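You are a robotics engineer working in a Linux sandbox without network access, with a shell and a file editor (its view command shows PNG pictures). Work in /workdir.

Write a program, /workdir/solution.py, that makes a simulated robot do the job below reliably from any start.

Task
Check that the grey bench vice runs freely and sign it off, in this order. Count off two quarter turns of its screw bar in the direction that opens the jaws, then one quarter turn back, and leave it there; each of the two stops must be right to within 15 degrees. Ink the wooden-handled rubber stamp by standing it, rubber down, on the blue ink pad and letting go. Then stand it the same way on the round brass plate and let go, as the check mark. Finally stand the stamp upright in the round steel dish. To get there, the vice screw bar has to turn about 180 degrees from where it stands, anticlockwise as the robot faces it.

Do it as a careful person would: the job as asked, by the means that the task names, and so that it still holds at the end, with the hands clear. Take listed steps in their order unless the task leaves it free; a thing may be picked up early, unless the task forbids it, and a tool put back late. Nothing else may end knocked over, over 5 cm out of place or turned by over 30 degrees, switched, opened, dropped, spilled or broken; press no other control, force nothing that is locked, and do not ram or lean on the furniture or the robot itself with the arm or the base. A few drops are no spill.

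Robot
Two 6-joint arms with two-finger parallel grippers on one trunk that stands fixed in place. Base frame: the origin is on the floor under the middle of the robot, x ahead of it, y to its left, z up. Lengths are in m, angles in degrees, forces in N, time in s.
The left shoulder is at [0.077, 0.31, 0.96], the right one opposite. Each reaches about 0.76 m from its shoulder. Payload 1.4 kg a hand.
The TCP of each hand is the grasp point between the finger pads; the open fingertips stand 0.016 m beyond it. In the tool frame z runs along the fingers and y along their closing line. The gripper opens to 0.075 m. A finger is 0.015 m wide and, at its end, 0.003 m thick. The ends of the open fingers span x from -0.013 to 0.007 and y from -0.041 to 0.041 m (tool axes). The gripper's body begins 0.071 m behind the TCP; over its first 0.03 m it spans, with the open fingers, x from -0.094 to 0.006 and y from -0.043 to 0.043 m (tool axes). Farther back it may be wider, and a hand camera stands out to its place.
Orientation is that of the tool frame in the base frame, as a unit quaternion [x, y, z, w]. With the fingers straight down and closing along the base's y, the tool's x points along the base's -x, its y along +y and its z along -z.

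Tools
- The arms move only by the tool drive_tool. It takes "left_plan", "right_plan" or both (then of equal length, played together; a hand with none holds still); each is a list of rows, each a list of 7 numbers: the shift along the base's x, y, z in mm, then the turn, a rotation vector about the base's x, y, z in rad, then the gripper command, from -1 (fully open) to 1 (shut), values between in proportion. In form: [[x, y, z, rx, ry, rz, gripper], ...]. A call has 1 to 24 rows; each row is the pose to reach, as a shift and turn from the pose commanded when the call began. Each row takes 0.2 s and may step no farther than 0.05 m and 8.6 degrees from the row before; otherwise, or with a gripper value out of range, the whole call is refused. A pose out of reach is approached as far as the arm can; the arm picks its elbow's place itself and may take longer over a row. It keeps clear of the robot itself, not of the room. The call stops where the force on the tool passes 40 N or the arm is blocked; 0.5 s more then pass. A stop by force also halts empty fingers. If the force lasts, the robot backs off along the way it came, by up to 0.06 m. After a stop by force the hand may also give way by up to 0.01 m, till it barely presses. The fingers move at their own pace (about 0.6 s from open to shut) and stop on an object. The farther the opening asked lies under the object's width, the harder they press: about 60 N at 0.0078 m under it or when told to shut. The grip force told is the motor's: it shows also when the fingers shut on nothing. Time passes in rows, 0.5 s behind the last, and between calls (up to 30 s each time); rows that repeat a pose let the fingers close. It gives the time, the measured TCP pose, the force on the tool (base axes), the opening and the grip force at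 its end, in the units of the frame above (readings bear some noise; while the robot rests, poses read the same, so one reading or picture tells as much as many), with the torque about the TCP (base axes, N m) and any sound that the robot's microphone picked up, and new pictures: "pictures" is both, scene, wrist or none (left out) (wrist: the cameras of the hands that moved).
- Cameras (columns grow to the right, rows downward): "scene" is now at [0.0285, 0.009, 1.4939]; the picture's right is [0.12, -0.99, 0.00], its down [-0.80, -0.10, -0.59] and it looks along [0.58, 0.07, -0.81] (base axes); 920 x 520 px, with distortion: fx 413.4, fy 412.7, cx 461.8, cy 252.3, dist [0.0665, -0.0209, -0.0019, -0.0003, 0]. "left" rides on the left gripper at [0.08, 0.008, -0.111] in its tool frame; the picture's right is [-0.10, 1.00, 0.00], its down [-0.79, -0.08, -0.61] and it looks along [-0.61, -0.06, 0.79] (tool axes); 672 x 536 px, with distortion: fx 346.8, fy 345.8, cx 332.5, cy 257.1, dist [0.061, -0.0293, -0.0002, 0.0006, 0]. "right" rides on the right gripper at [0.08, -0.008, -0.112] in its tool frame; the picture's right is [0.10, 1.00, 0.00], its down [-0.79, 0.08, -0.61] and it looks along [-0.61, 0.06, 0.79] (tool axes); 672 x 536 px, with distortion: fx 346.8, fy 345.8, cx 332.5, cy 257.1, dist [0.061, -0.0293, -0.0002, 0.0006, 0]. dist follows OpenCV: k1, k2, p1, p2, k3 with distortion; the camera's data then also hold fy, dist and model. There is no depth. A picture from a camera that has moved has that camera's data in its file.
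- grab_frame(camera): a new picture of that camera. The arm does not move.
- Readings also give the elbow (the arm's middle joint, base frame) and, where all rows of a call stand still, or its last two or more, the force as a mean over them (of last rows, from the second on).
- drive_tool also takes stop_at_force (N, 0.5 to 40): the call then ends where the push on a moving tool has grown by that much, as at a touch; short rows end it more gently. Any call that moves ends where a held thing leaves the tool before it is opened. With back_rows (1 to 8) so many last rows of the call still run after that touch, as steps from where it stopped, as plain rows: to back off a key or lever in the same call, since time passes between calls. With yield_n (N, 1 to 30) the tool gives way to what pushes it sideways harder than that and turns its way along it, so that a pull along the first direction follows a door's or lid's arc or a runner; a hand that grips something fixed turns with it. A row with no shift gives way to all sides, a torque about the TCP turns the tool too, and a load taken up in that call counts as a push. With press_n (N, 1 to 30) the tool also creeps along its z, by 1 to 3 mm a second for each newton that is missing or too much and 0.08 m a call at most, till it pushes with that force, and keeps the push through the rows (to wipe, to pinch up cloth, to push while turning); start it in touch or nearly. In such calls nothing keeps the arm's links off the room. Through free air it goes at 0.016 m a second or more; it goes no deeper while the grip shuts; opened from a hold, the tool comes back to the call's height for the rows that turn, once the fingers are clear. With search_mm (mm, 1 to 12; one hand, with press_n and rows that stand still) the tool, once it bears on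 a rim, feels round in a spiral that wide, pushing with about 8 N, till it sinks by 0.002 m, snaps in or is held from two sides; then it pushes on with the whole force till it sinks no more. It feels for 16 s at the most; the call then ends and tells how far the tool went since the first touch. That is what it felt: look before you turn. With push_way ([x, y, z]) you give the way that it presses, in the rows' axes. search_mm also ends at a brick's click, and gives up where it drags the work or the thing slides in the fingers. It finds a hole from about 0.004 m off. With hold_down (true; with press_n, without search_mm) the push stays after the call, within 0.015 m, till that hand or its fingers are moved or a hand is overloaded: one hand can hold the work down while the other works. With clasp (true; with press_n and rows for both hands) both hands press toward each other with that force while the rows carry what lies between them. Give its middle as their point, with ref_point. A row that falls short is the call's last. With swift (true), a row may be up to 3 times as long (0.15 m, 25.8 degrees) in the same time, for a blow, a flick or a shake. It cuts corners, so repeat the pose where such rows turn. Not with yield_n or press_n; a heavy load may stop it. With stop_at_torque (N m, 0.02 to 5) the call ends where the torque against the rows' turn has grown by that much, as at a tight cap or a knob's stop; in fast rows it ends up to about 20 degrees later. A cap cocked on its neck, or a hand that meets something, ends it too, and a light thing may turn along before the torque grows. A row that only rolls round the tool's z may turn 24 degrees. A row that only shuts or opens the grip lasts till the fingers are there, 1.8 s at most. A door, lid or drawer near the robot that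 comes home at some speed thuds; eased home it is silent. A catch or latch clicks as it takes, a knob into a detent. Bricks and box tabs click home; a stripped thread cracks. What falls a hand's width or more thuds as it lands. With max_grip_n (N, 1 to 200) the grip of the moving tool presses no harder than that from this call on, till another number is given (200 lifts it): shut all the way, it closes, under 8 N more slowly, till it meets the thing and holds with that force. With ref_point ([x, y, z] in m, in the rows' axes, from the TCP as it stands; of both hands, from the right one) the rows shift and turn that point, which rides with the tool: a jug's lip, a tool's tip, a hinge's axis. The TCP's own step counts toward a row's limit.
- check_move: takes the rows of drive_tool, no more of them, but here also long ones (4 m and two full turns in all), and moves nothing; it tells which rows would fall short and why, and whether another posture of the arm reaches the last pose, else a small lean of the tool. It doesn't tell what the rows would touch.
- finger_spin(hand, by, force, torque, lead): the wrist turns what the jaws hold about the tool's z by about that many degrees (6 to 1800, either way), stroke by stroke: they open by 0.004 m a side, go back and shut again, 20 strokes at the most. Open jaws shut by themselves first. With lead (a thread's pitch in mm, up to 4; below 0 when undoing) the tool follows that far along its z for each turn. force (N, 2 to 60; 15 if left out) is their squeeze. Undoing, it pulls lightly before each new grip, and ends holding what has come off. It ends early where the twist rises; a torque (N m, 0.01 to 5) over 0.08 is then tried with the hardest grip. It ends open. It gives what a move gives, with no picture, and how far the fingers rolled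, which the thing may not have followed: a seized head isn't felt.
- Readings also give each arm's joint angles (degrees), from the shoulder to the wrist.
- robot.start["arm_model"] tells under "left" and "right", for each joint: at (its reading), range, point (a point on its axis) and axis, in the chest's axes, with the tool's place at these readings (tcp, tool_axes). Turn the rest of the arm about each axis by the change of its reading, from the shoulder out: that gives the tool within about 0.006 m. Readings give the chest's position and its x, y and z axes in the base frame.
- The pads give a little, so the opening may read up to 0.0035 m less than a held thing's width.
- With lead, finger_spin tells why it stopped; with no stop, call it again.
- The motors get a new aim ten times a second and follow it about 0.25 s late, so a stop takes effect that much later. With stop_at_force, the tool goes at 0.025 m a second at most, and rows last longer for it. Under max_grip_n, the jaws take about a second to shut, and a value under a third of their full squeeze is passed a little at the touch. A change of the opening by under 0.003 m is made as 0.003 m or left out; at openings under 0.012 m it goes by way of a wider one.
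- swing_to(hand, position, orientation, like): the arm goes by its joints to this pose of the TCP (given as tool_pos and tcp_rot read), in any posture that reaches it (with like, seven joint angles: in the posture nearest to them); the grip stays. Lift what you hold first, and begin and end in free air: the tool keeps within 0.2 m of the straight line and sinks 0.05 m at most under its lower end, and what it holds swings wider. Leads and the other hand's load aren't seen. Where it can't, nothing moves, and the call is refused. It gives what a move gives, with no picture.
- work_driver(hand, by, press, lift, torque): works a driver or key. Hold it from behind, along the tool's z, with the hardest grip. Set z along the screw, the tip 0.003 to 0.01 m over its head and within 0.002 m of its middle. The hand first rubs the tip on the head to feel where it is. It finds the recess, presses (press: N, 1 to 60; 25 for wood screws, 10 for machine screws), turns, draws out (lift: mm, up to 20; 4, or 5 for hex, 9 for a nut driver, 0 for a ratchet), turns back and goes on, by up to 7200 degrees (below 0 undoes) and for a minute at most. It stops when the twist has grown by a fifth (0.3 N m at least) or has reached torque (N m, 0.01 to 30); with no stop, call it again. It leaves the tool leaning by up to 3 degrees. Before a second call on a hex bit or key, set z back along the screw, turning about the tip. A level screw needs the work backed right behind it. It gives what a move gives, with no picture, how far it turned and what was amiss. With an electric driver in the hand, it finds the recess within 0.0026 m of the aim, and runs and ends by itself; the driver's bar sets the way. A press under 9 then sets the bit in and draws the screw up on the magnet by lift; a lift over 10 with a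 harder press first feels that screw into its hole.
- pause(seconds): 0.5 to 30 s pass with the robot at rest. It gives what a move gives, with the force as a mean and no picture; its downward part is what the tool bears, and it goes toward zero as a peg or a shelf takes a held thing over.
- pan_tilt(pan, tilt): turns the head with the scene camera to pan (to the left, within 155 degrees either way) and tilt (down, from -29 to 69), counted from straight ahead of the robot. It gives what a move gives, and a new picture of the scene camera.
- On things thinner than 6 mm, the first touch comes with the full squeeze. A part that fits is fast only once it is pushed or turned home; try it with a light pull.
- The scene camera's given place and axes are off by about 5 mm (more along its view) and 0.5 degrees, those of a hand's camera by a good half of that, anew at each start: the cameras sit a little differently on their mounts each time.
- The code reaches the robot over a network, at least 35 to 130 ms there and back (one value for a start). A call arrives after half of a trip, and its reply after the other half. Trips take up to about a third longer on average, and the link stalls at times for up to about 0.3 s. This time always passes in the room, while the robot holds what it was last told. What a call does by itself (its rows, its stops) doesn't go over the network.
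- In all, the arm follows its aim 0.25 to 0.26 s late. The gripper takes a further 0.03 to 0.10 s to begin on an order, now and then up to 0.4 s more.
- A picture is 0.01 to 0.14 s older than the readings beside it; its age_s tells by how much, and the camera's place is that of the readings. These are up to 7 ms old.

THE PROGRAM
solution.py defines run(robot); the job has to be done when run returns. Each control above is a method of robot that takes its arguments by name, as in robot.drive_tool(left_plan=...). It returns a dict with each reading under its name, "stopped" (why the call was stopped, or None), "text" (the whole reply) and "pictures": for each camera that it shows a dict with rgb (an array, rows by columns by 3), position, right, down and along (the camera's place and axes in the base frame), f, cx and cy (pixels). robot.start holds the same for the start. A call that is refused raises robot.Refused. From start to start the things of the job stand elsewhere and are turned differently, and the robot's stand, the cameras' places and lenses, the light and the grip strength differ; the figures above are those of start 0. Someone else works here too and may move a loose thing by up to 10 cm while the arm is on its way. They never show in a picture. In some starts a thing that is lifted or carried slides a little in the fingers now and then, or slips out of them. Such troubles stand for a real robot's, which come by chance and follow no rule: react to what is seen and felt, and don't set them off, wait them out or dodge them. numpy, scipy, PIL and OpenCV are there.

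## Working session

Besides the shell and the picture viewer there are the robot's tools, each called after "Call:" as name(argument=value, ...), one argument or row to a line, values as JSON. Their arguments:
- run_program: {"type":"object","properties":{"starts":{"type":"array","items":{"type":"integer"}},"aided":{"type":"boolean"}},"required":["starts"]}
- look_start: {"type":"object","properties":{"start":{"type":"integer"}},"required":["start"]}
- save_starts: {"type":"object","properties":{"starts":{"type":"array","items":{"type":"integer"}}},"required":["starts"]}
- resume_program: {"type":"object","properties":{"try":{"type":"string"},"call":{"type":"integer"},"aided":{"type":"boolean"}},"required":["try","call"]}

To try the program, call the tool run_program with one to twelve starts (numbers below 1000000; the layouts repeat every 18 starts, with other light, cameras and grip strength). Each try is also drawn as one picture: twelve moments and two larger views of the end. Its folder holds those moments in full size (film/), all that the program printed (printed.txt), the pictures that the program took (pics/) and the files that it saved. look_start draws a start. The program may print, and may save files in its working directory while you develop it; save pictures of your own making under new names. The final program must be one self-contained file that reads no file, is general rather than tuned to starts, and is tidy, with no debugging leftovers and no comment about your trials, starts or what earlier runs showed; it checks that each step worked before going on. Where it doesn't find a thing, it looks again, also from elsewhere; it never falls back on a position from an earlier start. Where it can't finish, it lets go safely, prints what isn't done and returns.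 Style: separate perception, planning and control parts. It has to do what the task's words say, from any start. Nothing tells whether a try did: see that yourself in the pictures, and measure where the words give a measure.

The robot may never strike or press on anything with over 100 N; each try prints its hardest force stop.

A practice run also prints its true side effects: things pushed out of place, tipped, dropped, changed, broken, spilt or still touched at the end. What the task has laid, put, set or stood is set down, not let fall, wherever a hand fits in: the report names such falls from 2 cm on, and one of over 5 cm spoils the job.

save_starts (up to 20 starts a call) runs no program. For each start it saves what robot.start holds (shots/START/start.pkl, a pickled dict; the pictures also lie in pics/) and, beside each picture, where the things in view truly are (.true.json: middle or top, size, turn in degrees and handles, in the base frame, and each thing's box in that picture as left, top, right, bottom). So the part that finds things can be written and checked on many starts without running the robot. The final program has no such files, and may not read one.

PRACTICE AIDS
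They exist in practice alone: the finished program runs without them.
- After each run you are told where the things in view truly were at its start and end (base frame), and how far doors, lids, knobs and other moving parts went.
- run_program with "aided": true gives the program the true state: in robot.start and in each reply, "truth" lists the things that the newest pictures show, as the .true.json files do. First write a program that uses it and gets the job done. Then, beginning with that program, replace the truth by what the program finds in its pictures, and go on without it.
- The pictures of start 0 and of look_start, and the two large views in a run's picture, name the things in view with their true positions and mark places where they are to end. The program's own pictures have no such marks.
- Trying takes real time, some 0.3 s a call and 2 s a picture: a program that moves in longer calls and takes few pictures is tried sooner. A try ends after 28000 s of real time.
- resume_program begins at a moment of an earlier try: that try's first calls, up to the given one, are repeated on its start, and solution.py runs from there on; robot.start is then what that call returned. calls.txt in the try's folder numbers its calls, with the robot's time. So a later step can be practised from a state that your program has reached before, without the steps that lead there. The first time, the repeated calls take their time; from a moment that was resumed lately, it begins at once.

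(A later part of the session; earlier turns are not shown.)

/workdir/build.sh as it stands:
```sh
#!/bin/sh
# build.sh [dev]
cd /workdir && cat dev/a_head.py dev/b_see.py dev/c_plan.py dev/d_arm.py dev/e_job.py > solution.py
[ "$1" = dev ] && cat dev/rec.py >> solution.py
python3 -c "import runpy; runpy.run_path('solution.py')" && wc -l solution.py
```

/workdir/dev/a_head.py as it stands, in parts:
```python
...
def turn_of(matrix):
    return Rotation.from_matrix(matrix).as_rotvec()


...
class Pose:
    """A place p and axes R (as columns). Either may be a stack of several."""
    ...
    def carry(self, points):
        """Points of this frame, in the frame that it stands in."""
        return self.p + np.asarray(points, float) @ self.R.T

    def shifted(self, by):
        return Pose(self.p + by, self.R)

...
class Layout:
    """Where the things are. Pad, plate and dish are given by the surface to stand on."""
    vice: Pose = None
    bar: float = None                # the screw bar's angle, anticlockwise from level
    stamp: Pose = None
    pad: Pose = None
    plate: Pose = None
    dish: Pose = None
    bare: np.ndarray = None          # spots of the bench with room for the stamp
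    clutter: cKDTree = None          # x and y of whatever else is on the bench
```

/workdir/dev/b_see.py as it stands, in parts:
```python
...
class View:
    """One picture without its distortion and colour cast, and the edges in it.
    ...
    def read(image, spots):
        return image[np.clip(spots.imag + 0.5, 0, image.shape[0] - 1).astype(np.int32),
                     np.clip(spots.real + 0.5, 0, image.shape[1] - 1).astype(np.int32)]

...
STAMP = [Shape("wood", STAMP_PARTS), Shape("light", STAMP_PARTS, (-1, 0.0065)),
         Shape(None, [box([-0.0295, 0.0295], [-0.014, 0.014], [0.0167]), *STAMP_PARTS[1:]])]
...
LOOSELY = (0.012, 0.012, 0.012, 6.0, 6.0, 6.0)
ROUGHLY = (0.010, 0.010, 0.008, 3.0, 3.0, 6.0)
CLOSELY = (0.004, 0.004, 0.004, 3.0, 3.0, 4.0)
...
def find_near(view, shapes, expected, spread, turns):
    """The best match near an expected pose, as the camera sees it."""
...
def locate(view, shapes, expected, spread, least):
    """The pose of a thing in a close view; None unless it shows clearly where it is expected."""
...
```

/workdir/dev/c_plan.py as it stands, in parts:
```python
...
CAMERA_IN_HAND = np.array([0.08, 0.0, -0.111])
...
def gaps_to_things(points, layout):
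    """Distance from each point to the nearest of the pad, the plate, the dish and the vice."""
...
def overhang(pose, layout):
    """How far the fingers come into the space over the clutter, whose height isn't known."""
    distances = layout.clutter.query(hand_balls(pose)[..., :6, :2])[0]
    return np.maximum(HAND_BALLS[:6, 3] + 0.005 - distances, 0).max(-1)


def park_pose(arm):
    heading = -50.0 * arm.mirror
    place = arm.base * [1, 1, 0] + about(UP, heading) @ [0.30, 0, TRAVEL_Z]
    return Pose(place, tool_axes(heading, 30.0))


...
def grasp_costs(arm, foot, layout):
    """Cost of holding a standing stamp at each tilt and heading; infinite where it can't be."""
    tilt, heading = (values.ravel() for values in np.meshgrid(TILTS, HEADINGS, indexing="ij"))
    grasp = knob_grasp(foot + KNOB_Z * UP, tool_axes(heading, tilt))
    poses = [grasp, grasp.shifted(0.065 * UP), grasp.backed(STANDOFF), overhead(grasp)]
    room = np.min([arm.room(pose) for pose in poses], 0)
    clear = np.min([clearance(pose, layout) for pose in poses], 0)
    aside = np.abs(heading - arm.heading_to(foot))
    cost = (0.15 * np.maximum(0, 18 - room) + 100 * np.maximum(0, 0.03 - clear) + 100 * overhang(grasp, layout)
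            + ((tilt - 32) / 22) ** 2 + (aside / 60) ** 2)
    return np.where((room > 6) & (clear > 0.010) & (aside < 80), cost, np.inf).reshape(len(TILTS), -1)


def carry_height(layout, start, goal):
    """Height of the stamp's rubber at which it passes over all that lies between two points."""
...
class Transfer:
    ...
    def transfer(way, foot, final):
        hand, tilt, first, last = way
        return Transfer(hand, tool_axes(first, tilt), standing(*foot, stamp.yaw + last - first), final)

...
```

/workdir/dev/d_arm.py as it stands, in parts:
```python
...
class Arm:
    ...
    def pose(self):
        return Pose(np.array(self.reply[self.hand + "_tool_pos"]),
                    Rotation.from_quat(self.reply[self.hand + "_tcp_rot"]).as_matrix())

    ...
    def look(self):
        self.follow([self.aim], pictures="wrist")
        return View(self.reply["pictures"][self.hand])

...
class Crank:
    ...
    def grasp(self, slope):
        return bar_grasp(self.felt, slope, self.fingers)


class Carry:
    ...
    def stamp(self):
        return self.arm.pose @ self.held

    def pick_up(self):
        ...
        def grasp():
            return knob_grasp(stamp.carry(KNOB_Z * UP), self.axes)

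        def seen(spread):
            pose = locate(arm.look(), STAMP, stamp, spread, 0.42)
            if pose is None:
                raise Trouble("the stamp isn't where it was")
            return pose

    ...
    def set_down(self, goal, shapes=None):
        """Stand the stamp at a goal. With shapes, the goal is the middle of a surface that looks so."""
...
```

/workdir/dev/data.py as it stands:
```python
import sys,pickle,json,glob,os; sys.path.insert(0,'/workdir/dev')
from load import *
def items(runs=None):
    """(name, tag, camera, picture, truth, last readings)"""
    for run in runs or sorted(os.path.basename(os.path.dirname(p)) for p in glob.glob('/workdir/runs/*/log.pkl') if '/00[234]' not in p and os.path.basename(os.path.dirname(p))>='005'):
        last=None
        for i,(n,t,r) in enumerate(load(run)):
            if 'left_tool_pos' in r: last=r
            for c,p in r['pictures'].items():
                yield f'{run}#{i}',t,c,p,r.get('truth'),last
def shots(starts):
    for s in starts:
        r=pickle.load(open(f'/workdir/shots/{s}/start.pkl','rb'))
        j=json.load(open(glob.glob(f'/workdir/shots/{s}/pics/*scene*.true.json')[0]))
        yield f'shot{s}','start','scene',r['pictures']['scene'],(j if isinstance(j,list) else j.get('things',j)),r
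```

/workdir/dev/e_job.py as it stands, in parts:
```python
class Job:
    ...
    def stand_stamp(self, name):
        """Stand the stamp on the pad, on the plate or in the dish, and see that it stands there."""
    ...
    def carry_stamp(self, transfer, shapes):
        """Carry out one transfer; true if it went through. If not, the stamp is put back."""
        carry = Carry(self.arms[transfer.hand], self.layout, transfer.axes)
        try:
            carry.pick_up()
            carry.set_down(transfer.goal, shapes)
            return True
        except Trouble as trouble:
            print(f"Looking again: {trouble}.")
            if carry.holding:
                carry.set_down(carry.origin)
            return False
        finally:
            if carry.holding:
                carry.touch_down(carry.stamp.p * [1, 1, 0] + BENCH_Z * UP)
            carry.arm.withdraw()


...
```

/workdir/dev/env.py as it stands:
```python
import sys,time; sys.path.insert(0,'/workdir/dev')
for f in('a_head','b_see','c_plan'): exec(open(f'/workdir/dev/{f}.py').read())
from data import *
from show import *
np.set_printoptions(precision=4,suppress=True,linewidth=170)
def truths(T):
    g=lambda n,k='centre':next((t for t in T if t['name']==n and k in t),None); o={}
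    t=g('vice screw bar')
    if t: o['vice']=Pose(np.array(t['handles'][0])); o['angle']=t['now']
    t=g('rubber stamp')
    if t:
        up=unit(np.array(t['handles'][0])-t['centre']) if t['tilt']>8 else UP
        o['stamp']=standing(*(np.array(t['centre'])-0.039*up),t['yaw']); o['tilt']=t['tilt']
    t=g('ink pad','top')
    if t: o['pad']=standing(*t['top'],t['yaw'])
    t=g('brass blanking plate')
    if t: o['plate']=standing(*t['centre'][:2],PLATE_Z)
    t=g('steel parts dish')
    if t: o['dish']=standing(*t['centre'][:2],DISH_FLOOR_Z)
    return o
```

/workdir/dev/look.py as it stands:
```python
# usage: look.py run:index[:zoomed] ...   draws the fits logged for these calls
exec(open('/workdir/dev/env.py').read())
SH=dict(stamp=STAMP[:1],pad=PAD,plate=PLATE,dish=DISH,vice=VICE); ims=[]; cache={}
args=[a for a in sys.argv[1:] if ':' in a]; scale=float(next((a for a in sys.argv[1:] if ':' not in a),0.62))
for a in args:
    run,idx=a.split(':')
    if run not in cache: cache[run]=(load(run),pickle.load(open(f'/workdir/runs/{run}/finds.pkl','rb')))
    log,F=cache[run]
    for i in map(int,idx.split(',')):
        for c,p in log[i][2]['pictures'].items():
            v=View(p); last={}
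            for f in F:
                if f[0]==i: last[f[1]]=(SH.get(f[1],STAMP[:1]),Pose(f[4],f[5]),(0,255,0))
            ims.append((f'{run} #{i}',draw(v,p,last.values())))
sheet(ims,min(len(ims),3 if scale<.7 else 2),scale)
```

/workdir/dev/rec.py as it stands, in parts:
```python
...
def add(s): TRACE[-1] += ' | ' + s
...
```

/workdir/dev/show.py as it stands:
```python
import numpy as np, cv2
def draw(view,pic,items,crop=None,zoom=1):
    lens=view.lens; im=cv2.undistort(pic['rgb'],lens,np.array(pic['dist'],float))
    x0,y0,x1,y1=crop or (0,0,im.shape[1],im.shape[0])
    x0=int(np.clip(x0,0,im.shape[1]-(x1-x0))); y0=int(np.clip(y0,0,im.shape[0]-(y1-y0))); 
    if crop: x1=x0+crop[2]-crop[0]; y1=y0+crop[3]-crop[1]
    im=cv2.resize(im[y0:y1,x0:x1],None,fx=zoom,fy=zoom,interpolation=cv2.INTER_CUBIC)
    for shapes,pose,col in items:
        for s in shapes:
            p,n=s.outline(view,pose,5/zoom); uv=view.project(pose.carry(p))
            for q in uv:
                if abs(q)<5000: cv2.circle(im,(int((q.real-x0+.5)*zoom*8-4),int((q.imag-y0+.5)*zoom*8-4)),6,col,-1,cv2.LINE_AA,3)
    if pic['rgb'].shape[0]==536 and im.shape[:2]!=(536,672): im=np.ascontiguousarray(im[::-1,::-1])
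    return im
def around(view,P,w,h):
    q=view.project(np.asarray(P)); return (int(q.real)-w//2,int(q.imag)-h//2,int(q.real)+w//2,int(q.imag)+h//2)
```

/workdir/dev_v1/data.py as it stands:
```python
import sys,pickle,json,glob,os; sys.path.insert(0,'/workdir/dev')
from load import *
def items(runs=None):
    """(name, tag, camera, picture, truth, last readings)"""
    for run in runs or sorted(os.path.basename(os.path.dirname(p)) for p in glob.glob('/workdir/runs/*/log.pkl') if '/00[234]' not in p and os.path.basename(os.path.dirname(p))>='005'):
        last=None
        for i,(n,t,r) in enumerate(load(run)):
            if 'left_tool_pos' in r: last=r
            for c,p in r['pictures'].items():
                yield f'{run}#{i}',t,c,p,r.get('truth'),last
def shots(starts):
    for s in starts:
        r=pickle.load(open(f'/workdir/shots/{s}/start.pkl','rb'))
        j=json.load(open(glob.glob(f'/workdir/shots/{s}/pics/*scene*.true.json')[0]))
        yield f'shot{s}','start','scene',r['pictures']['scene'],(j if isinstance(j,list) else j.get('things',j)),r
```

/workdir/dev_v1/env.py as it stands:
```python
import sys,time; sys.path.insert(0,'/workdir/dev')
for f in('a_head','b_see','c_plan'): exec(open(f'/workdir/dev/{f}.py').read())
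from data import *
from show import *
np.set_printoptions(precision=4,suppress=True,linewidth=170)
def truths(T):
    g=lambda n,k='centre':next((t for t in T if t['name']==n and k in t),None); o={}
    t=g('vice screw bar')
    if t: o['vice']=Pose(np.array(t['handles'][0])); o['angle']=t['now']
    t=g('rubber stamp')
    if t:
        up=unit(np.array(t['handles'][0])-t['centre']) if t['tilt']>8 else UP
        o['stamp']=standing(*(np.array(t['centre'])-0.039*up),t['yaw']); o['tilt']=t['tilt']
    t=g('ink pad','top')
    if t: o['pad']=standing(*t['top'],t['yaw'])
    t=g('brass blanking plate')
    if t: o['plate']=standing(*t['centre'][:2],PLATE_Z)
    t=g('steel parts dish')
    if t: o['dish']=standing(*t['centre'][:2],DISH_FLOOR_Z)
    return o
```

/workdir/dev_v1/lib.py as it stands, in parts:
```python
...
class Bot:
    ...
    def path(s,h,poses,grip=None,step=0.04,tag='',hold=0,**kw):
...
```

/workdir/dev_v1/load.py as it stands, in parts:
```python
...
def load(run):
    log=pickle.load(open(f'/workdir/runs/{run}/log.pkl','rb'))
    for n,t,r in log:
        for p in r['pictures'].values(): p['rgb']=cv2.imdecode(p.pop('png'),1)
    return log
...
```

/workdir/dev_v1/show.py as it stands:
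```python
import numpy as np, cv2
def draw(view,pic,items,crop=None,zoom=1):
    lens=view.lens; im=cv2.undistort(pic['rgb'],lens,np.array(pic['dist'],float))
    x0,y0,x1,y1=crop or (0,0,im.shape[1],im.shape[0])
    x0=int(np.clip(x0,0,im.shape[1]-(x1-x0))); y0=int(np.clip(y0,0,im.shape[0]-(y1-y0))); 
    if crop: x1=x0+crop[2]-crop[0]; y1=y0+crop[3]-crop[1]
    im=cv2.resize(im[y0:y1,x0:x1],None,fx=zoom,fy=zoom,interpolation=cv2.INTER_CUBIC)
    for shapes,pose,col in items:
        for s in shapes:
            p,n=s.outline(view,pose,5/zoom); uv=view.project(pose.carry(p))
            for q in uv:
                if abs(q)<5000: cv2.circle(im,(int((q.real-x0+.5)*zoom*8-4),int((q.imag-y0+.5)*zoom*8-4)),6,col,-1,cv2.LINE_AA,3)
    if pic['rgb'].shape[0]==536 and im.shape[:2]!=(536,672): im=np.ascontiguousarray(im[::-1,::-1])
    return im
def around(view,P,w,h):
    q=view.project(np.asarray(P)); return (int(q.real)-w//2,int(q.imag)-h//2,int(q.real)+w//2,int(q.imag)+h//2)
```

```bash
cd /workdir; python3 dev/rep.py 015; cat > dev/tr.sh <<'E'
#!/bin/sh
# tr.sh run from to
sed 's/TRUE//; s/stand_stamp.//; s/set_down.//; s/pick_up.//; s/, /,/g' /workdir/runs/$1/trace.txt | sed -n "$2,$3p" | cut -c1-${4:-190}
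E
chmod +x dev/tr.sh; dev/tr.sh 015_start102 5 18; dev/tr.sh 015_start101 3 12
```

```text
start100: pad(1,-2,1°) plate(5,-2) dish(0,-3) | tilt 2 | least vi0.57 st0.50 pa0.80 pl0.82 di0.79 |  | stops 0
start101: pad(-4,-1,2°) plate(1,4) dish(7,4) | tilt 2 | least vi0.56 st0.41 pa0.85 pl0.85 di0.78 |  | stops 0
start102: bench | tilt 1 | least vi0.57 st0.37 pa0.00 pl0.00 di0.00 |  | stops 0
start103: pad(1,4,-2°) plate(4,2) dish(-1,1) | tilt 1 | least vi0.54 st0.53 pa0.76 pl0.86 di0.81 |  | stops 0
start104: bench pad(1,-2,1°) plate(0,-2) dish(1,-2) | tilt 4 | least vi0.50 st0.49 pa0.71 pl0.79 di0.79 | [3,2,5] | stops 0
start105: pad(-1,4,3°) plate(5,0) dish(2,1) | tilt 1 | least vi0.51 st0.58 pa0.82 pl0.86 di0.80 |  | stops 0
start106: pad(-2,-3,0°) plate(4,3) dish(1,0) | tilt 1 | least vi0.56 st0.61 pa0.85 pl0.86 di0.75 |  | stops 0
start107: pad(-3,0,3°) plate(4,0) dish(3,-3) | tilt 3 | least vi0.52 st0.49 pa0.79 pl0.87 di0.82 |  | stops 0
start108: pad(-3,-3,-1°) plate(4,1) dish(2,0) | tilt 2 | least vi0.54 st0.49 pa0.80 pl0.83 di0.81 |  | stops 0
start109: pad(-0,2,0°) plate(4,0) dish(0,1) | tilt 2 | least vi0.52 st0.50 pa0.85 pl0.82 di0.79 | [-2,-1,-6] | stops 0
start110: bench pad(1,3,-1°) plate(5,-2) dish(4,-4) | tilt 1 | least vi0.49 st0.50 pa0.77 pl0.82 di0.80 | [5,2,7] | stops 0
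start111: pad(-5,1,1°) plate(3,1) dish(0,0) | tilt 2 | least vi0.55 st0.52 pa0.54 pl0.84 di0.81 |  | stops 0
#30 t88.3 survey  [0.618,-0.155,0.889] yaw 4.0 tilt 0 z 0.85 | pad 0.93 0.580,0.064 y132 | plate 0.82 0.489,-0.127 | dish 0.72 0.470,-0.317 | stamp 0.85 0.602,-0.151 y4
  plan right tilt 40 head 20 to 0.584,-0.220 yaw -36 final False
#33 t95.8 seen.look  [0.618,-0.155,0.889] yaw 4.0 tilt 0 z 0.85 | stamp 0.64 d[9,0,15] r[-1,-2,2] | stamp 0.66 d[0,0,1] r[-1,-3,2]
#35 t99.8 seen.look  [0.618,-0.155,0.889] yaw 4.0 tilt 0 z 0.85 | stamp 0.64 d[1,0,-4] r[0,-2,0] | gap 28.9
#43 t111.0 sight.look  [0.584,-0.219,0.932] yaw -37.0 tilt 1 z 0.893 | stamp 0.57 d[1,1,-1] r[2,-1,1]
#46 t114.8 sight.look  [0.584,-0.22,0.905] yaw -38.0 tilt 1 z 0.865 | stamp 0.57 d[1,0,0] r[0,0,1] | miss[1,0,3]
#53 t128.0 survey  [0.586,-0.222,0.889] yaw -38.0 tilt 0 z 0.85 | pad 0.93 0.580,0.064 y132 | plate 0.84 0.489,-0.127 | dish 0.73 0.470,-0.317 | stamp 0.87 0.570,-0.216 y143
  plan right tilt 55 head 40 to 0.580,0.064 yaw 133 final True
#56 t137.1 seen.look  [0.586,-0.222,0.889] yaw -38.0 tilt 0 z 0.85 | stamp 0.53 d[13,-7,15] r[-3,-3,0] | stamp 0.53 d[0,0,0] r[-3,-4,0]
#58 t141.0 seen.look  [0.586,-0.222,0.889] yaw -38.0 tilt 0 z 0.85 | stamp 0.42 d[-1,1,-4] r[0,-1,1]
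#61 t149.9 survey  [0.586,-0.222,0.889] yaw -38.0 tilt 0 z 0.85 | pad 0.93 0.580,0.064 y132 | plate 0.84 0.490,-0.127 | dish 0.72 0.470,-0.317 | stamp 0.86 0.570,-0.216 y142
  plan right tilt 55 head 40 to 0.580,0.064 yaw 132 final True
#64 t159.1 seen.look  [0.586,-0.222,0.889] yaw -38.0 tilt 0 z 0.85 | stamp 0.52 d[13,-7,14] r[-3,-3,0] | stamp 0.52 d[0,0,0] r[-3,-3,0]
#67 t164.1 seen.look  [0.586,-0.222,0.889] yaw -38.0 tilt 0 z 0.85 | stamp 0.40 d[-1,2,-3] r[0,-1,0]
#19 t52.4 turn_to.sight.look  bar 183.5 | angle 183>183.3 lead 0.46 | felt[ 1  0 -6] | gap 11.9 | lead 93:96 r82 x8 g11.9 | lead 89:93 r83 x8 g11.9
#29 t77.0 turn_to.sight.look  bar 97.1 | angle 93>95.5 lead 0.30 | felt[-2  4 -3]
#32 t88.5 survey  [0.589,-0.136,0.889] yaw 90.0 tilt 0 z 0.85 | pad 0.92 0.508,0.053 y116 | plate 0.85 0.498,-0.098 | dish 0.78 0.556,-0.375 | stamp 0.87 0.580,-0.126 y90
  plan right tilt 45 head 15 to 0.508,0.053 yaw 115 final True
#35 t95.8 seen.look  [0.589,-0.136,0.889] yaw 90.0 tilt 0 z 0.85 | stamp 0.72 d[1,2,2] r[6,0,-2]
#38 t100.0 seen.look  [0.589,-0.136,0.889] yaw 90.0 tilt 0 z 0.85 | stamp 0.70 d[2,-4,-2] r[0,0,0] | gap 28.4
#45 t110.2 sight.look  [0.514,0.047,0.932] yaw 117.0 tilt 1 z 0.892 | stamp 0.65 d[0,0,0] r[0,0,0] | pad 0.85 d[-6,4,5] r[2,2,-6]
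#47 t112.8 sight.look  [0.508,0.05,0.92] yaw 118.0 tilt 1 z 0.881 | stamp 0.64 d[0,0,0] r[0,0,0] | pad 0.86 d[0,-1,-1] r[1,0,0] | miss[2,1,0]
#54 t126.1 survey  [0.509,0.05,0.903] yaw 117.0 tilt 0 z 0.864 | pad 0.80 0.508,0.053 y114 | plate 0.85 0.498,-0.098 | dish 0.78 0.556,-0.375 | stamp 0.85 0.512,0.056 y126
#55 t128.4 survey  [0.509,0.05,0.903] yaw 117.0 tilt 0 z 0.864 | pad 0.80 0.508,0.053 y114 | plate 0.84 0.498,-0.098 | dish 0.78 0.556,-0.375 | stamp 0.84 0.512,0.056 y126
```

```bash
cd /workdir && dev/tr.sh 015_start101 13 24 | grep -v survey; python3 dev/look.py 015_start102:56,58,67 015_start101:58,61,62 2>&1 | tail -2
```

```text
  plan right tilt 45 head 30 to 0.498,-0.098 yaw 126 final True
#58 t136.8 seen.look  [0.509,0.05,0.903] yaw 117.0 tilt 0 z 0.864 | stamp 0.41 d[3,6,1] r[3,1,-1]
  plan right tilt 45 head 30 to 0.498,-0.098 yaw 126 final True
#64 t153.2 seen.look  [0.509,0.05,0.903] yaw 117.0 tilt 0 z 0.864 | stamp 0.42 d[3,6,1] r[4,1,-1]
#67 t157.0 seen.look  [0.509,0.05,0.903] yaw 117.0 tilt 0 z 0.864 | stamp 0.48 d[0,-2,0] r[2,0,0] | gap 27.7
#75 t166.9 sight.look  [0.495,-0.109,0.936] yaw 118.0 tilt 1 z 0.896 | stamp 0.48 d[-1,1,2] r[1,1,-1] | plate 0.85 d[1,5,2] r[2,1,0]
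#79 t171.7 sight.look  [0.499,-0.102,0.911] yaw 118.0 tilt 1 z 0.871 | stamp 0.50 d[-2,-1,0] r[0,1,-2] | plate 0.85 d[-2,-2,-2] r[2,1,0] | miss[3,1,2]
  plan right tilt 35 head 15 to 0.556,-0.375 yaw 106 final True
#90 t194.0 seen.look  [0.5,-0.101,0.898] yaw 118.0 tilt 0 z 0.859 | stamp 0.59 d[1,4,-1] r[6,1,-4]
```

View /workdir/pics/sheet.png

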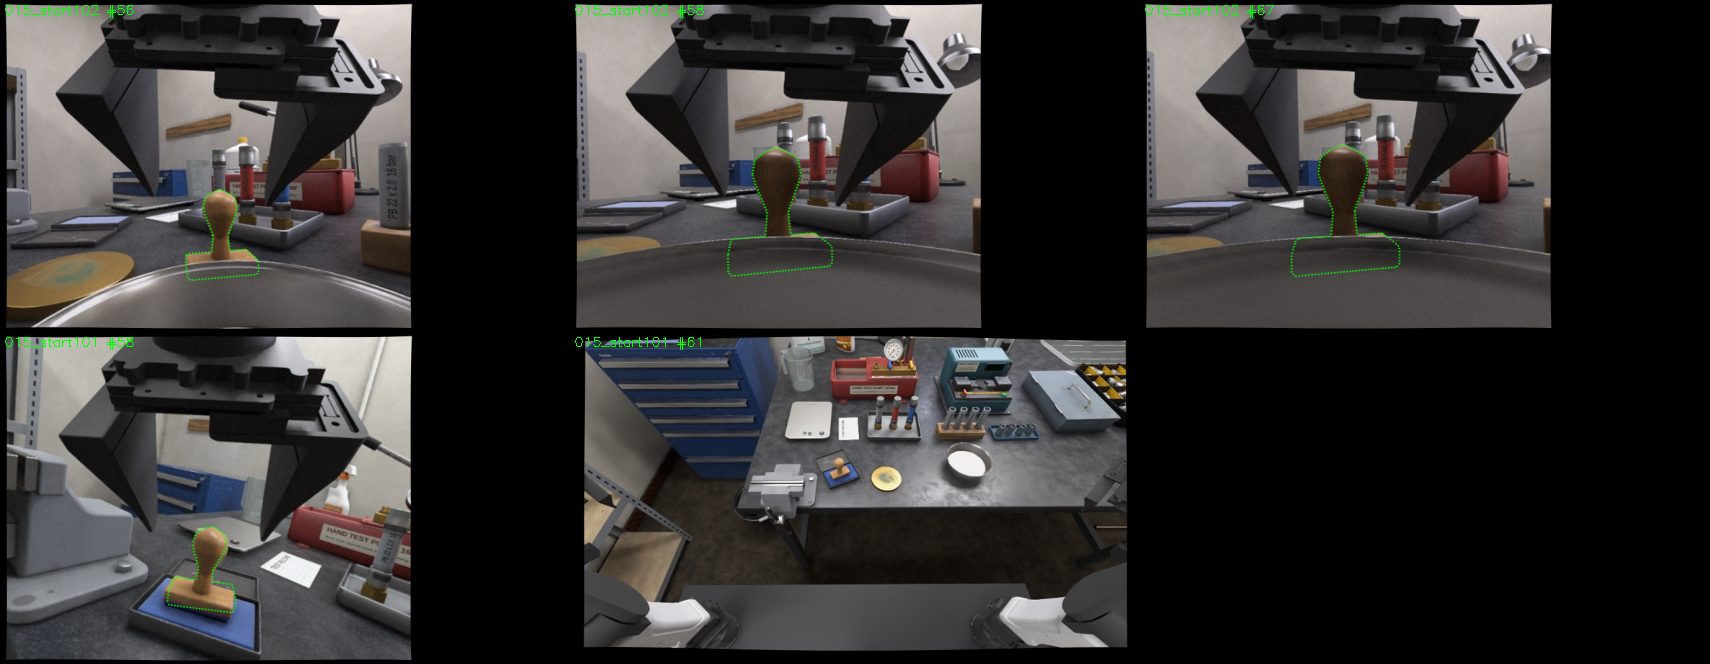

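```bash
cd /workdir && cat > dev/t32.py <<'E'
# re-run the pick-up's first look with other spreads; and scores where no stamp is
exec(open('/workdir/dev/env.py').read())
import glob,os
rng=np.random.default_rng(0); runs=sorted(os.path.basename(d) for d in glob.glob('/workdir/runs/01[45]*'))[int(sys.argv[1])::2]
def best(view,e,spread):
    axes=np.diag(spread[3:])[np.array(spread[3:])>3]; turns=1.5*np.concatenate([np.zeros((1,3)),axes,-axes])
    m=find_near(view,STAMP,e,spread,turns)
    if np.linalg.norm(m.pose.p-e.p)>1.5*spread[0]: m=find_near(view,STAMP,Pose(m.pose.p,e.R),spread,turns)
    return m
A=[];N=[];C=[]
for run in runs:
    log=load(run); F=pickle.load(open(f'/workdir/runs/{run}/finds.pkl','rb')); done=set()
    for f in F:
        if f[1]=='stamp' and f[0] not in done and 'pick_up' in log[f[0]][1]:
            done.add(f[0]); v=View(next(iter(log[f[0]][2]['pictures'].values()))); e=Pose(f[2],f[3])
            if f[7][0]>.005:
                t=time.time(); m=best(v,e,(.010,.010,.008,3.5,3.5,10.)); old=max(g[6] for g in F if g[0]==f[0]); A.append((old,m.score,time.time()-t))
                if abs(m.score-old)>.03: print(run,f[0],round(old,2),round(m.score,2),np.degrees(turn_of(m.pose.R@e.R.T)).round())
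                a=rng.uniform(0,6.3); N.append(best(v,e.shifted(.085*np.array([np.cos(a),np.sin(a),0])),ROUGHLY).score)
            else:
                a=rng.uniform(0,6.3); C.append(best(v,e.shifted(.05*np.array([np.cos(a),np.sin(a),0])),CLOSELY).score)
print(np.mean(A,0),np.min(A,0)); print('absent',np.sort(N)[-8:],np.sort(C)[-8:])
E
(OMP_NUM_THREADS=1 python3 dev/t32.py 0 > /tmp/a0 & OMP_NUM_THREADS=1 python3 dev/t32.py 1 > /tmp/a1; wait); cat /tmp/a0 /tmp/a1
```

```text
[0.6194 0.6202 0.9171] [0.5104 0.5131 0.5699]
absent [0.3034 0.3221 0.3561 0.3578 0.3605 0.404  0.5739 0.7785] [0.2711 0.275  0.2888 0.3079 0.3124 0.3185 0.326  0.3852]
014_start21 64 0.47 0.57 [  0.   2. -13.]
015_start101 64 0.42 0.54 [  6.   2. -12.]
[0.6219 0.6296 0.9295] [0.408  0.4279 0.6128]
absent [0.2506 0.2558 0.2861 0.3726 0.3866 0.4324 0.4745 0.4977] [0.2748 0.2913 0.2935 0.2985 0.2988 0.318  0.3737 0.3771]
```

```bash
cd /workdir && python3 - <<'E'
def sub(path, old, new):
    s=open(path).read(); assert s.count(old)==1,(path,old,s.count(old)); open(path,'w').write(s.replace(old,new))
sub('dev/b_see.py','ROUGHLY = (0.010, 0.010, 0.008, 3.0, 3.0, 6.0)','ROUGHLY = (0.010, 0.010, 0.008, 3.5, 3.5, 10.0)')
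P='dev/c_plan.py'
sub(P,'''def park_pose(arm):''','''def hidden(pose, point, layout):
    """How nearly the known things come between the hand's camera and a point, from 0 to 1."""
    camera = (pose.p + pose.R @ CAMERA_IN_HAND)[..., None, :]
    line = camera + np.linspace(0, 0.7, 15)[:, None] * (point - camera)
    return np.clip(1 - gaps_to_things(line, layout).min(-1) / 0.012, 0, 1)


def park_pose(arm):''')
sub(P,'''    cost = (0.15 * np.maximum(0, 18 - room) + 100 * np.maximum(0, 0.03 - clear) + 100 * overhang(grasp, layout)
            + ((tilt - 32) / 22) ** 2 + (aside / 60) ** 2)
''','''    cost = (0.15 * np.maximum(0, 18 - room) + 100 * np.maximum(0, 0.03 - clear) + 100 * overhang(grasp, layout)
            + 5 * hidden(grasp, foot, layout) + ((tilt - 32) / 22) ** 2 + (aside / 60) ** 2)
    for place, axes in layout.missed:
        if np.linalg.norm(place - foot) < 0.02:
            cost += 5 * (grasp.R[..., 2] @ axes[:, 2] > np.cos(np.radians(14)))
''')
sub('dev/a_head.py','''    clutter: cKDTree = None          # x and y of whatever else is on the bench
''','''    clutter: cKDTree = None          # x and y of whatever else is on the bench
    missed: tuple = ()               # places of the stamp and tool axes at which a grasp failed
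''')
sub('dev/e_job.py','''            if carry.holding:
                carry.set_down(carry.origin)
''','''            if carry.holding:
                carry.set_down(carry.origin)
            else:
                self.layout.missed += ((self.layout.stamp.p, transfer.axes),)
''')
sub('dev/d_arm.py','locate(arm.look(), STAMP, stamp, spread, 0.42)','locate(arm.look(), STAMP, stamp, spread, 0.40)')
E
(OMP_NUM_THREADS=1 python3 dev/t29.py 0 > /tmp/a0 & OMP_NUM_THREADS=1 python3 dev/t29.py 1 > /tmp/a1; wait); cat /tmp/a0 /tmp/a1
```

```text
shot0   | r t50 h-10>60 z892 r18 c28 | r t50 h30>25 z892 r26 c36 | r t35 h5>5 z926 r27 c24
shot2   | r*0.06 t50 h25>-20 z892 r17 c24 | r t45 h40>25 z892 r29 c30 | r t45 h30>30 z892 r30 c30 | r t35 h15>10 z926 r21 c24
shot4   | r t50 h25>10 z892 r23 c36 | r t40 h25>25 z892 r27 c29 | r t40 h10>-10 z926 r18 c24
shot6   | r t50 h10>40 z892 r16 c33 | r t40 h35>30 z892 r26 c29 | r t40 h10>-10 z926 r14 c24
shot8   | r t40 h-10>55 z892 r25 c34 | r t35 h25>25 z892 r55 c29 | r t35 h10>-5 z926 r19 c24
shot10  | r t50 h20>35 z892 r17 c27 | r t40 h45>35 z892 r25 c31 | r t30 h15>10 z926 r41 c24
shot12  | r*0.08 t50 h15>-5 z892 r24 c22 | r t55 h55>25 z892 r17 c23 | l t50 h0>-45 z892 r23 c36 | r t30 h10>5 z926 r37 c24
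shot14  | r*0.19 t55 h30>-10 z892 r13 c16 | l t55 h25>-15 z892 r26 c24 | l t55 h-15>-30 z892 r26 c27 | r t30 h20>15 z926 r19 c24
shot16  | r t40 h10>40 z892 r30 c30 | r t35 h30>30 z892 r29 c29 | r t35 h15>15 z926 r50 c24
shot1   | r t45 h10>35 z892 r30 c35 | r t45 h25>25 z892 r29 c35 | r t30 h10>0 z926 r42 c24
shot3   | r t40 h5>75 z892 r23 c34 | r t35 h60>30 z892 r27 c30 | r t35 h10>-0 z926 r49 c24
shot5   | r*0.30 t60 h10>50 z892 r16 c12 2s | l t55 h15>-10 z892 r21 c22 2s | l t55 h-20>-25 z892 r22 c27 | r t40 h25>10 z926 r8 c24
shot7   | r t50 h45>-15 z892 r21 c28 | r t35 h30>30 z892 r52 c29 | r t35 h10>5 z926 r47 c24
shot9   | r t35 h-10>15 z892 r32 c29 | r t35 h25>25 z892 r34 c34 | r t30 h5>0 z926 r42 c24
shot11  | r t45 h15>40 z892 r32 c35 | r t45 h30>30 z892 r32 c30 | r t35 h15>0 z926 r33 c24
shot13  | r t45 h15>25 z892 r22 c29 | r t35 h30>30 z892 r27 c29 | r t35 h15>10 z926 r42 c24
shot15  | r t45 h20>45 z892 r18 c21 | r t45 h25>25 z892 r33 c30 | r t35 h10>5 z926 r49 c24
shot17  | r t50 h-10>95 z892 r15 c21 | r t30 h30>30 z892 r38 c30 | r t35 h10>5 z926 r27 c24
```

```bash
cd /workdir && ./build.sh dev
```

```text
1188 solution.py
```

Call:
run_program(
  starts=[120,122,131,128,202,203,204,205],
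)

```text
start 120: the program ran to its end; ended at 256 s after 140 calls; force stops 0; side effects: none; picture: runs/016_start120/film.png
truly, at the start (base frame, m): vice screw bar middle [0.325, 0.21, 0.896], turned to 0.0 degrees (shut 0.0, open 200.0); rubber stamp middle [0.618, -0.155, 0.889], turned 4.0 degrees; ink pad top [0.588, 0.064, 0.864], turned 132.0 degrees; brass blanking plate middle [0.496, -0.129, 0.854], turned 4.0 degrees; steel parts dish middle [0.477, -0.32, 0.871], turned 122.0 degrees; vice jaw middle [0.4, 0.21, 0.92], slid to 0.0 (shut 0.0, open 0.08); ink pad middle [0.561, 0.04, 0.858], turned 132.0 degrees; pipe stub middle [0.715, -0.34, 0.913], turned -90.0 degrees; pipe stub middle [0.715, -0.38, 0.913], turned -105.0 degrees; pipe stand middle [0.715, -0.4, 0.867], turned -90.0 degrees; pipe stub middle [0.715, -0.42, 0.913], turned -120.0 degrees; kitchen scale tare button middle [0.704, 0.125, 0.869], slid to -0.0 (shut 0.0, open 0.002); pipe stub middle [0.715, -0.46, 0.913], turned -135.0 degrees
truly, at the end (base frame, m): vice screw bar middle [0.323, 0.21, 0.896], turned to 91.8 degrees (shut 0.0, open 200.0); rubber stamp middle [0.479, -0.321, 0.903], turned -79.0 degrees; ink pad top [0.588, 0.064, 0.864], turned 132.0 degrees; brass blanking plate middle [0.496, -0.129, 0.854], turned 4.0 degrees; steel parts dish middle [0.477, -0.32, 0.871], turned 123.0 degrees; vice jaw middle [0.398, 0.21, 0.92], slid to 0.0015 (shut 0.0, open 0.08)
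truly, parts that move: vice screw bar turns from 0 (shut) to 200 (open) degrees: 0 at the start, 0 to 182.4 on the way, 91.8 at the end; vice jaw slides from 0 (shut) to 80 (open) mm: 0 at the start, 0 to 3 on the way, 1.5 at the end; kitchen scale tare button slides from 0 (shut) to 2 (open) mm: -0 at the start, -0 to -0 on the way, -0 at the end; outlet valve turns from 0 (shut) to 90 (open) degrees: 0 at the start, 0 to 0 on the way, 0 at the end
The vice is checked and signed off.

start 122: the program ran to its end; ended at 261 s after 136 calls; force stops 0; side effects: none; picture: runs/016_start122/film.png
truly, at the start (base frame, m): vice screw bar middle [0.375, 0.26, 0.896], turned to 0.0 degrees (shut 0.0, open 200.0); rubber stamp middle [0.662, -0.05, 0.889], turned -50.0 degrees; ink pad top [0.642, 0.076, 0.864], turned 48.0 degrees; brass blanking plate middle [0.497, -0.078, 0.854], turned 177.0 degrees; steel parts dish middle [0.569, -0.239, 0.871], turned -9.0 degrees; vice jaw middle [0.45, 0.26, 0.92], slid to 0.0 (shut 0.0, open 0.08); pipe stub middle [0.765, -0.29, 0.913], turned -90.0 degrees; pipe stub middle [0.765, -0.33, 0.913], turned -105.0 degrees; pipe stand middle [0.765, -0.35, 0.867], turned -90.0 degrees; pipe stub middle [0.765, -0.37, 0.913], turned -120.0 degrees; pipe stub middle [0.765, -0.41, 0.913], turned -135.0 degrees; stop end middle [0.763, -0.503, 0.873], turned -90.0 degrees; blue test piece middle [0.8, -0.16, 0.921], turned -50.0 degrees; stop end middle [0.766, -0.541, 0.873], turned -50.0 degrees; steel tray middle [0.8, -0.1, 0.862], turned -92.0 degrees
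truly, at the end (base frame, m): vice screw bar middle [0.373, 0.26, 0.896], turned to 88.5 degrees (shut 0.0, open 200.0); rubber stamp middle [0.572, -0.239, 0.903], turned 26.0 degrees; ink pad top [0.642, 0.076, 0.864], turned 48.0 degrees; brass blanking plate middle [0.497, -0.078, 0.854], turned 177.0 degrees; steel parts dish middle [0.569, -0.239, 0.871], turned -9.0 degrees; vice jaw middle [0.448, 0.26, 0.92], slid to 0.0015 (shut 0.0, open 0.08)
truly, parts that move: vice screw bar turns from 0 (shut) to 200 (open) degrees: 0 at the start, 0 to 181 on the way, 88.5 at the end; vice jaw slides from 0 (shut) to 80 (open) mm: 0 at the start, 0 to 3 on the way, 1.5 at the end; kitchen scale tare button slides from 0 (shut) to 2 (open) mm: -0 at the start, -0 to -0 on the way, -0 at the end; outlet valve turns from 0 (shut) to 90 (open) degrees: 0 at the start, 0 to 0 on the way, 0 at the end
The vice is checked and signed off.

start 131: the program ran to its end; ended at 281 s after 147 calls; force stops 0; side effects: none; picture: runs/016_start131/film.png
truly, at the start (base frame, m): vice screw bar middle [0.425, 0.31, 0.896], turned to 0.0 degrees (shut 0.0, open 200.0); rubber stamp middle [0.699, -0.118, 0.889], turned 160.0 degrees; ink pad top [0.662, 0.1, 0.864], turned -2.0 degrees; brass blanking plate middle [0.575, -0.025, 0.854], turned 81.0 degrees; steel parts dish middle [0.544, -0.272, 0.871], turned -90.0 degrees; vice jaw middle [0.5, 0.31, 0.92], slid to 0.0 (shut 0.0, open 0.08); pipe stand middle [0.815, -0.3, 0.867], turned -90.0 degrees; pipe stub middle [0.815, -0.28, 0.913], turned -105.0 degrees; pipe stub middle [0.815, -0.32, 0.913], turned -120.0 degrees; pipe stub middle [0.815, -0.24, 0.913], turned -90.0 degrees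; pipe stub middle [0.815, -0.36, 0.913], turned -135.0 degrees; stop end middle [0.813, -0.453, 0.873], turned -90.0 degrees
truly, at the end (base frame, m): vice screw bar middle [0.423, 0.31, 0.896], turned to 89.3 degrees (shut 0.0, open 200.0); rubber stamp middle [0.546, -0.272, 0.903], turned 156.0 degrees; ink pad top [0.662, 0.1, 0.864], turned -2.0 degrees; brass blanking plate middle [0.575, -0.025, 0.854], turned 81.0 degrees; steel parts dish middle [0.544, -0.272, 0.871], turned -90.0 degrees; vice jaw middle [0.498, 0.31, 0.92], slid to 0.0015 (shut 0.0, open 0.08)
truly, parts that move: vice screw bar turns from 0 (shut) to 200 (open) degrees: 0 at the start, 0 to 178.6 on the way, 89.3 at the end; vice jaw slides from 0 (shut) to 80 (open) mm: 0 at the start, 0 to 3 on the way, 1.5 at the end; kitchen scale tare button slides from 0 (shut) to 2 (open) mm: -0 at the start, -0 to -0 on the way, -0 at the end
The vice is checked and signed off.

start 128: the program ran to its end; ended at 243 s after 125 calls; force stops 0; side effects: none; picture: runs/016_start128/film.png
truly, at the start (base frame, m): vice screw bar middle [0.375, 0.21, 0.896], turned to -0.0 degrees (shut 0.0, open 200.0); rubber stamp middle [0.654, -0.11, 0.889], turned 178.0 degrees; ink pad top [0.524, 0.037, 0.864], turned -63.0 degrees; brass blanking plate middle [0.482, -0.108, 0.854], turned 167.0 degrees; steel parts dish middle [0.591, -0.286, 0.871], turned 77.0 degrees; vice jaw middle [0.45, 0.21, 0.92], slid to -0.0 (shut 0.0, open 0.08); pipe stub middle [0.765, -0.34, 0.913], turned -90.0 degrees; ink pad middle [0.556, 0.054, 0.858], turned -63.0 degrees; pipe stub middle [0.765, -0.38, 0.913], turned -105.0 degrees; pipe stand middle [0.765, -0.4,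 0.867], turned -90.0 degrees; pipe stub middle [0.765, -0.42, 0.913], turned -120.0 degrees; pipe stub middle [0.765, -0.46, 0.913], turned -135.0 degrees; blue test piece middle [0.8, -0.21, 0.921], turned -50.0 degrees; steel tray middle [0.8, -0.15, 0.862], turned -92.0 degrees; red test piece middle [0.8, -0.15, 0.921], turned -70.0 degrees; stop end middle [0.763, -0.553, 0.873], turned -90.0 degrees
truly, at the end (base frame, m): vice screw bar middle [0.373, 0.21, 0.896], turned to 91.3 degrees (shut 0.0, open 200.0); rubber stamp middle [0.594, -0.289, 0.903], turned 105.0 degrees; ink pad top [0.524, 0.037, 0.864], turned -63.0 degrees; brass blanking plate middle [0.482, -0.108, 0.854], turned 168.0 degrees; steel parts dish middle [0.591, -0.286, 0.871], turned 77.0 degrees; vice jaw middle [0.448, 0.21, 0.92], slid to 0.0015 (shut 0.0, open 0.08)
truly, parts that move: vice screw bar turns from 0 (shut) to 200 (open) degrees: -0 at the start, -0 to 182.8 on the way, 91.3 at the end; vice jaw slides from 0 (shut) to 80 (open) mm: -0 at the start, -0 to 3 on the way, 1.5 at the end; kitchen scale tare button slides from 0 (shut) to 2 (open) mm: -0 at the start, -0 to -0 on the way, -0 at the end; crimper power switch turns from 0 (shut) to 60 (open) degrees: 0 at the start, 0 to 0 on the way, 0 at the end
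The vice is checked and signed off.

start 202: the program ran to its end; ended at 201 s after 103 calls; force stops 0; side effects: none; picture: runs/016_start202/film.png
truly, at the start (base frame, m): vice screw bar middle [0.375, 0.21, 0.896], turned to 0.0 degrees (shut 0.0, open 200.0); rubber stamp middle [0.656, -0.2, 0.889], turned -32.0 degrees; ink pad top [0.536, -0.006, 0.864], turned -47.0 degrees; brass blanking plate middle [0.532, -0.138, 0.854], turned -91.0 degrees; steel parts dish middle [0.612, -0.404, 0.871], turned -167.0 degrees; vice jaw middle [0.45, 0.21, 0.92], slid to 0.0 (shut 0.0, open 0.08); ink pad middle [0.563, 0.019, 0.858], turned -47.0 degrees; pipe stub middle [0.765, -0.34, 0.913], turned -90.0 degrees; pipe stub middle [0.765, -0.38, 0.913], turned -105.0 degrees; pipe stand middle [0.765, -0.4, 0.867], turned -90.0 degrees; pipe stub middle [0.765, -0.42, 0.913], turned -120.0 degrees; pipe stub middle [0.765, -0.46, 0.913], turned -135.0 degrees; blue test piece middle [0.8, -0.21, 0.921], turned -50.0 degrees; steel tray middle [0.8, -0.15, 0.862], turned -92.0 degrees; red test piece middle [0.8, -0.15, 0.921], turned -70.0 degrees; stop end middle [0.763, -0.553, 0.873], turned -90.0 degrees
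truly, at the end (base frame, m): vice screw bar middle [0.373, 0.21, 0.896], turned to 89.0 degrees (shut 0.0, open 200.0); rubber stamp middle [0.616, -0.403, 0.903], turned -54.0 degrees; ink pad top [0.536, -0.006, 0.864], turned -47.0 degrees; brass blanking plate middle [0.532, -0.138, 0.854], turned -91.0 degrees; steel parts dish middle [0.612, -0.404, 0.871], turned -167.0 degrees; vice jaw middle [0.448, 0.21, 0.92], slid to 0.0015 (shut 0.0, open 0.08)
truly, parts that move: vice screw bar turns from 0 (shut) to 200 (open) degrees: 0 at the start, 0 to 183.2 on the way, 89 at the end; vice jaw slides from 0 (shut) to 80 (open) mm: 0 at the start, 0 to 3.1 on the way, 1.5 at the end; kitchen scale tare button slides from 0 (shut) to 2 (open) mm: -0 at the start, -0 to -0 on the way, -0 at the end; crimper power switch turns from 0 (shut) to 60 (open) degrees: 0 at the start, 0 to 0 on the way, 0 at the end
The vice is checked and signed off.

start 203: the program ran to its end; ended at 256 s after 134 calls; force stops 0; side effects: none; picture: runs/016_start203/film.png
truly, at the start (base frame, m): vice screw bar middle [0.425, 0.31, 0.896], turned to 0.0 degrees (shut 0.0, open 200.0); rubber stamp middle [0.699, -0.118, 0.889], turned 160.0 degrees; ink pad top [0.662, 0.1, 0.864], turned -2.0 degrees; brass blanking plate middle [0.575, -0.025, 0.854], turned 81.0 degrees; steel parts dish middle [0.544, -0.272, 0.871], turned -90.0 degrees; vice jaw middle [0.5, 0.31, 0.92], slid to 0.0 (shut 0.0, open 0.08); pipe stand middle [0.815, -0.3, 0.867], turned -90.0 degrees; pipe stub middle [0.815, -0.28, 0.913], turned -105.0 degrees; pipe stub middle [0.815, -0.32, 0.913], turned -120.0 degrees; pipe stub middle [0.815, -0.24, 0.913], turned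 -90.0 degrees; pipe stub middle [0.815, -0.36, 0.913], turned -135.0 degrees; stop end middle [0.813, -0.453, 0.873], turned -90.0 degrees
truly, at the end (base frame, m): vice screw bar middle [0.423, 0.31, 0.896], turned to 92.7 degrees (shut 0.0, open 200.0); rubber stamp middle [0.547, -0.273, 0.903], turned 152.0 degrees; ink pad top [0.662, 0.1, 0.864], turned -2.0 degrees; brass blanking plate middle [0.575, -0.025, 0.854], turned 81.0 degrees; steel parts dish middle [0.544, -0.272, 0.871], turned -90.0 degrees; vice jaw middle [0.498, 0.31, 0.92], slid to 0.0015 (shut 0.0, open 0.08)
truly, parts that move: vice screw bar turns from 0 (shut) to 200 (open) degrees: 0 at the start, 0 to 183.1 on the way, 92.7 at the end; vice jaw slides from 0 (shut) to 80 (open) mm: 0 at the start, 0 to 3.1 on the way, 1.5 at the end; kitchen scale tare button slides from 0 (shut) to 2 (open) mm: -0 at the start, -0 to -0 on the way, -0 at the end
The vice is checked and signed off.

start 204: the program ran to its end; ended at 210 s after 109 calls; force stops 0; side effects: none; picture: runs/016_start204/film.png
truly, at the start (base frame, m): vice screw bar middle [0.375, 0.21, 0.896], turned to 0.0 degrees (shut 0.0, open 200.0); rubber stamp middle [0.671, -0.166, 0.889], turned 61.0 degrees; ink pad top [0.521, 0.02, 0.864], turned -89.0 degrees; brass blanking plate middle [0.556, -0.125, 0.854], turned 0.0 degrees; steel parts dish middle [0.624, -0.394, 0.871], turned -151.0 degrees; vice jaw middle [0.45, 0.21, 0.92], slid to 0.0 (shut 0.0, open 0.08); ink pad middle [0.557, 0.021, 0.858], turned -89.0 degrees; pipe stub middle [0.765, -0.34, 0.913], turned -90.0 degrees; pipe stub middle [0.765, -0.38, 0.913], turned -105.0 degrees; pipe stand middle [0.765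, -0.4, 0.867], turned -90.0 degrees; pipe stub middle [0.765, -0.42, 0.913], turned -120.0 degrees; pipe stub middle [0.765, -0.46, 0.913], turned -135.0 degrees; blue test piece middle [0.8, -0.21, 0.921], turned -50.0 degrees; steel tray middle [0.8, -0.15, 0.862], turned -92.0 degrees; red test piece middle [0.8, -0.15, 0.921], turned -70.0 degrees; stop end middle [0.763, -0.553, 0.873], turned -90.0 degrees
truly, at the end (base frame, m): vice screw bar middle [0.373, 0.21, 0.896], turned to 89.7 degrees (shut 0.0, open 200.0); rubber stamp middle [0.623, -0.394, 0.903], turned 78.0 degrees; ink pad top [0.521, 0.02, 0.864], turned -89.0 degrees; brass blanking plate middle [0.556, -0.125, 0.854], turned 0.0 degrees; steel parts dish middle [0.624, -0.394, 0.871], turned -151.0 degrees; vice jaw middle [0.448, 0.21, 0.92], slid to 0.0015 (shut 0.0, open 0.08)
truly, parts that move: vice screw bar turns from 0 (shut) to 200 (open) degrees: 0 at the start, 0 to 177.7 on the way, 89.7 at the end; vice jaw slides from 0 (shut) to 80 (open) mm: 0 at the start, 0 to 3 on the way, 1.5 at the end; kitchen scale tare button slides from 0 (shut) to 2 (open) mm: -0 at the start, -0 to -0 on the way, -0 at the end; crimper power switch turns from 0 (shut) to 60 (open) degrees: 0 at the start, 0 to 0 on the way, 0 at the end
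The vice is checked and signed off.

start 205: the program ran to its end; ended at 215 s after 112 calls; force stops 0; side effects: none; picture: runs/016_start205/film.png
truly, at the start (base frame, m): vice screw bar middle [0.325, 0.21, 0.896], turned to 0.0 degrees (shut 0.0, open 200.0); rubber stamp middle [0.619, -0.079, 0.889], turned 149.0 degrees; ink pad top [0.431, 0.001, 0.864], turned -94.0 degrees; brass blanking plate middle [0.5, -0.141, 0.854], turned -16.0 degrees; steel parts dish middle [0.528, -0.32, 0.871], turned 39.0 degrees; vice jaw middle [0.4, 0.21, 0.92], slid to 0.0 (shut 0.0, open 0.08); ink pad middle [0.467, -0.002, 0.858], turned -94.0 degrees; pipe stub middle [0.715, -0.34, 0.913], turned -90.0 degrees; pipe stub middle [0.715, -0.38, 0.913], turned -105.0 degrees; pipe stand middle [0.715, -0.4, 0.867], turned -90.0 degrees; pipe stub middle [0.715, -0.42, 0.913], turned -120.0 degrees; pipe stub middle [0.715, -0.46, 0.913], turned -135.0 degrees; blue test piece middle [0.75, -0.21, 0.921], turned -50.0 degrees; steel tray middle [0.75, -0.15, 0.862], turned -92.0 degrees; red test piece middle [0.75, -0.15, 0.921], turned -70.0 degrees; stop end middle [0.713, -0.553, 0.873], turned -90.0 degrees
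truly, at the end (base frame, m): vice screw bar middle [0.323, 0.21, 0.896], turned to 93.5 degrees (shut 0.0, open 200.0); rubber stamp middle [0.534, -0.321, 0.903], turned 107.0 degrees; ink pad top [0.431, 0.001, 0.864], turned -94.0 degrees; brass blanking plate middle [0.5, -0.141, 0.854], turned -16.0 degrees; steel parts dish middle [0.528, -0.32, 0.871], turned 39.0 degrees; vice jaw middle [0.398, 0.21, 0.92], slid to 0.0016 (shut 0.0, open 0.08)
truly, parts that move: vice screw bar turns from 0 (shut) to 200 (open) degrees: 0 at the start, 0 to 178.4 on the way, 93.5 at the end; vice jaw slides from 0 (shut) to 80 (open) mm: 0 at the start, 0 to 3 on the way, 1.6 at the end; kitchen scale tare button slides from 0 (shut) to 2 (open) mm: -0 at the start, -0 to -0 on the way, -0 at the end; crimper power switch turns from 0 (shut) to 60 (open) degrees: 0 at the start, 0 to 0 on the way, 0 at the end
The vice is checked and signed off.
```

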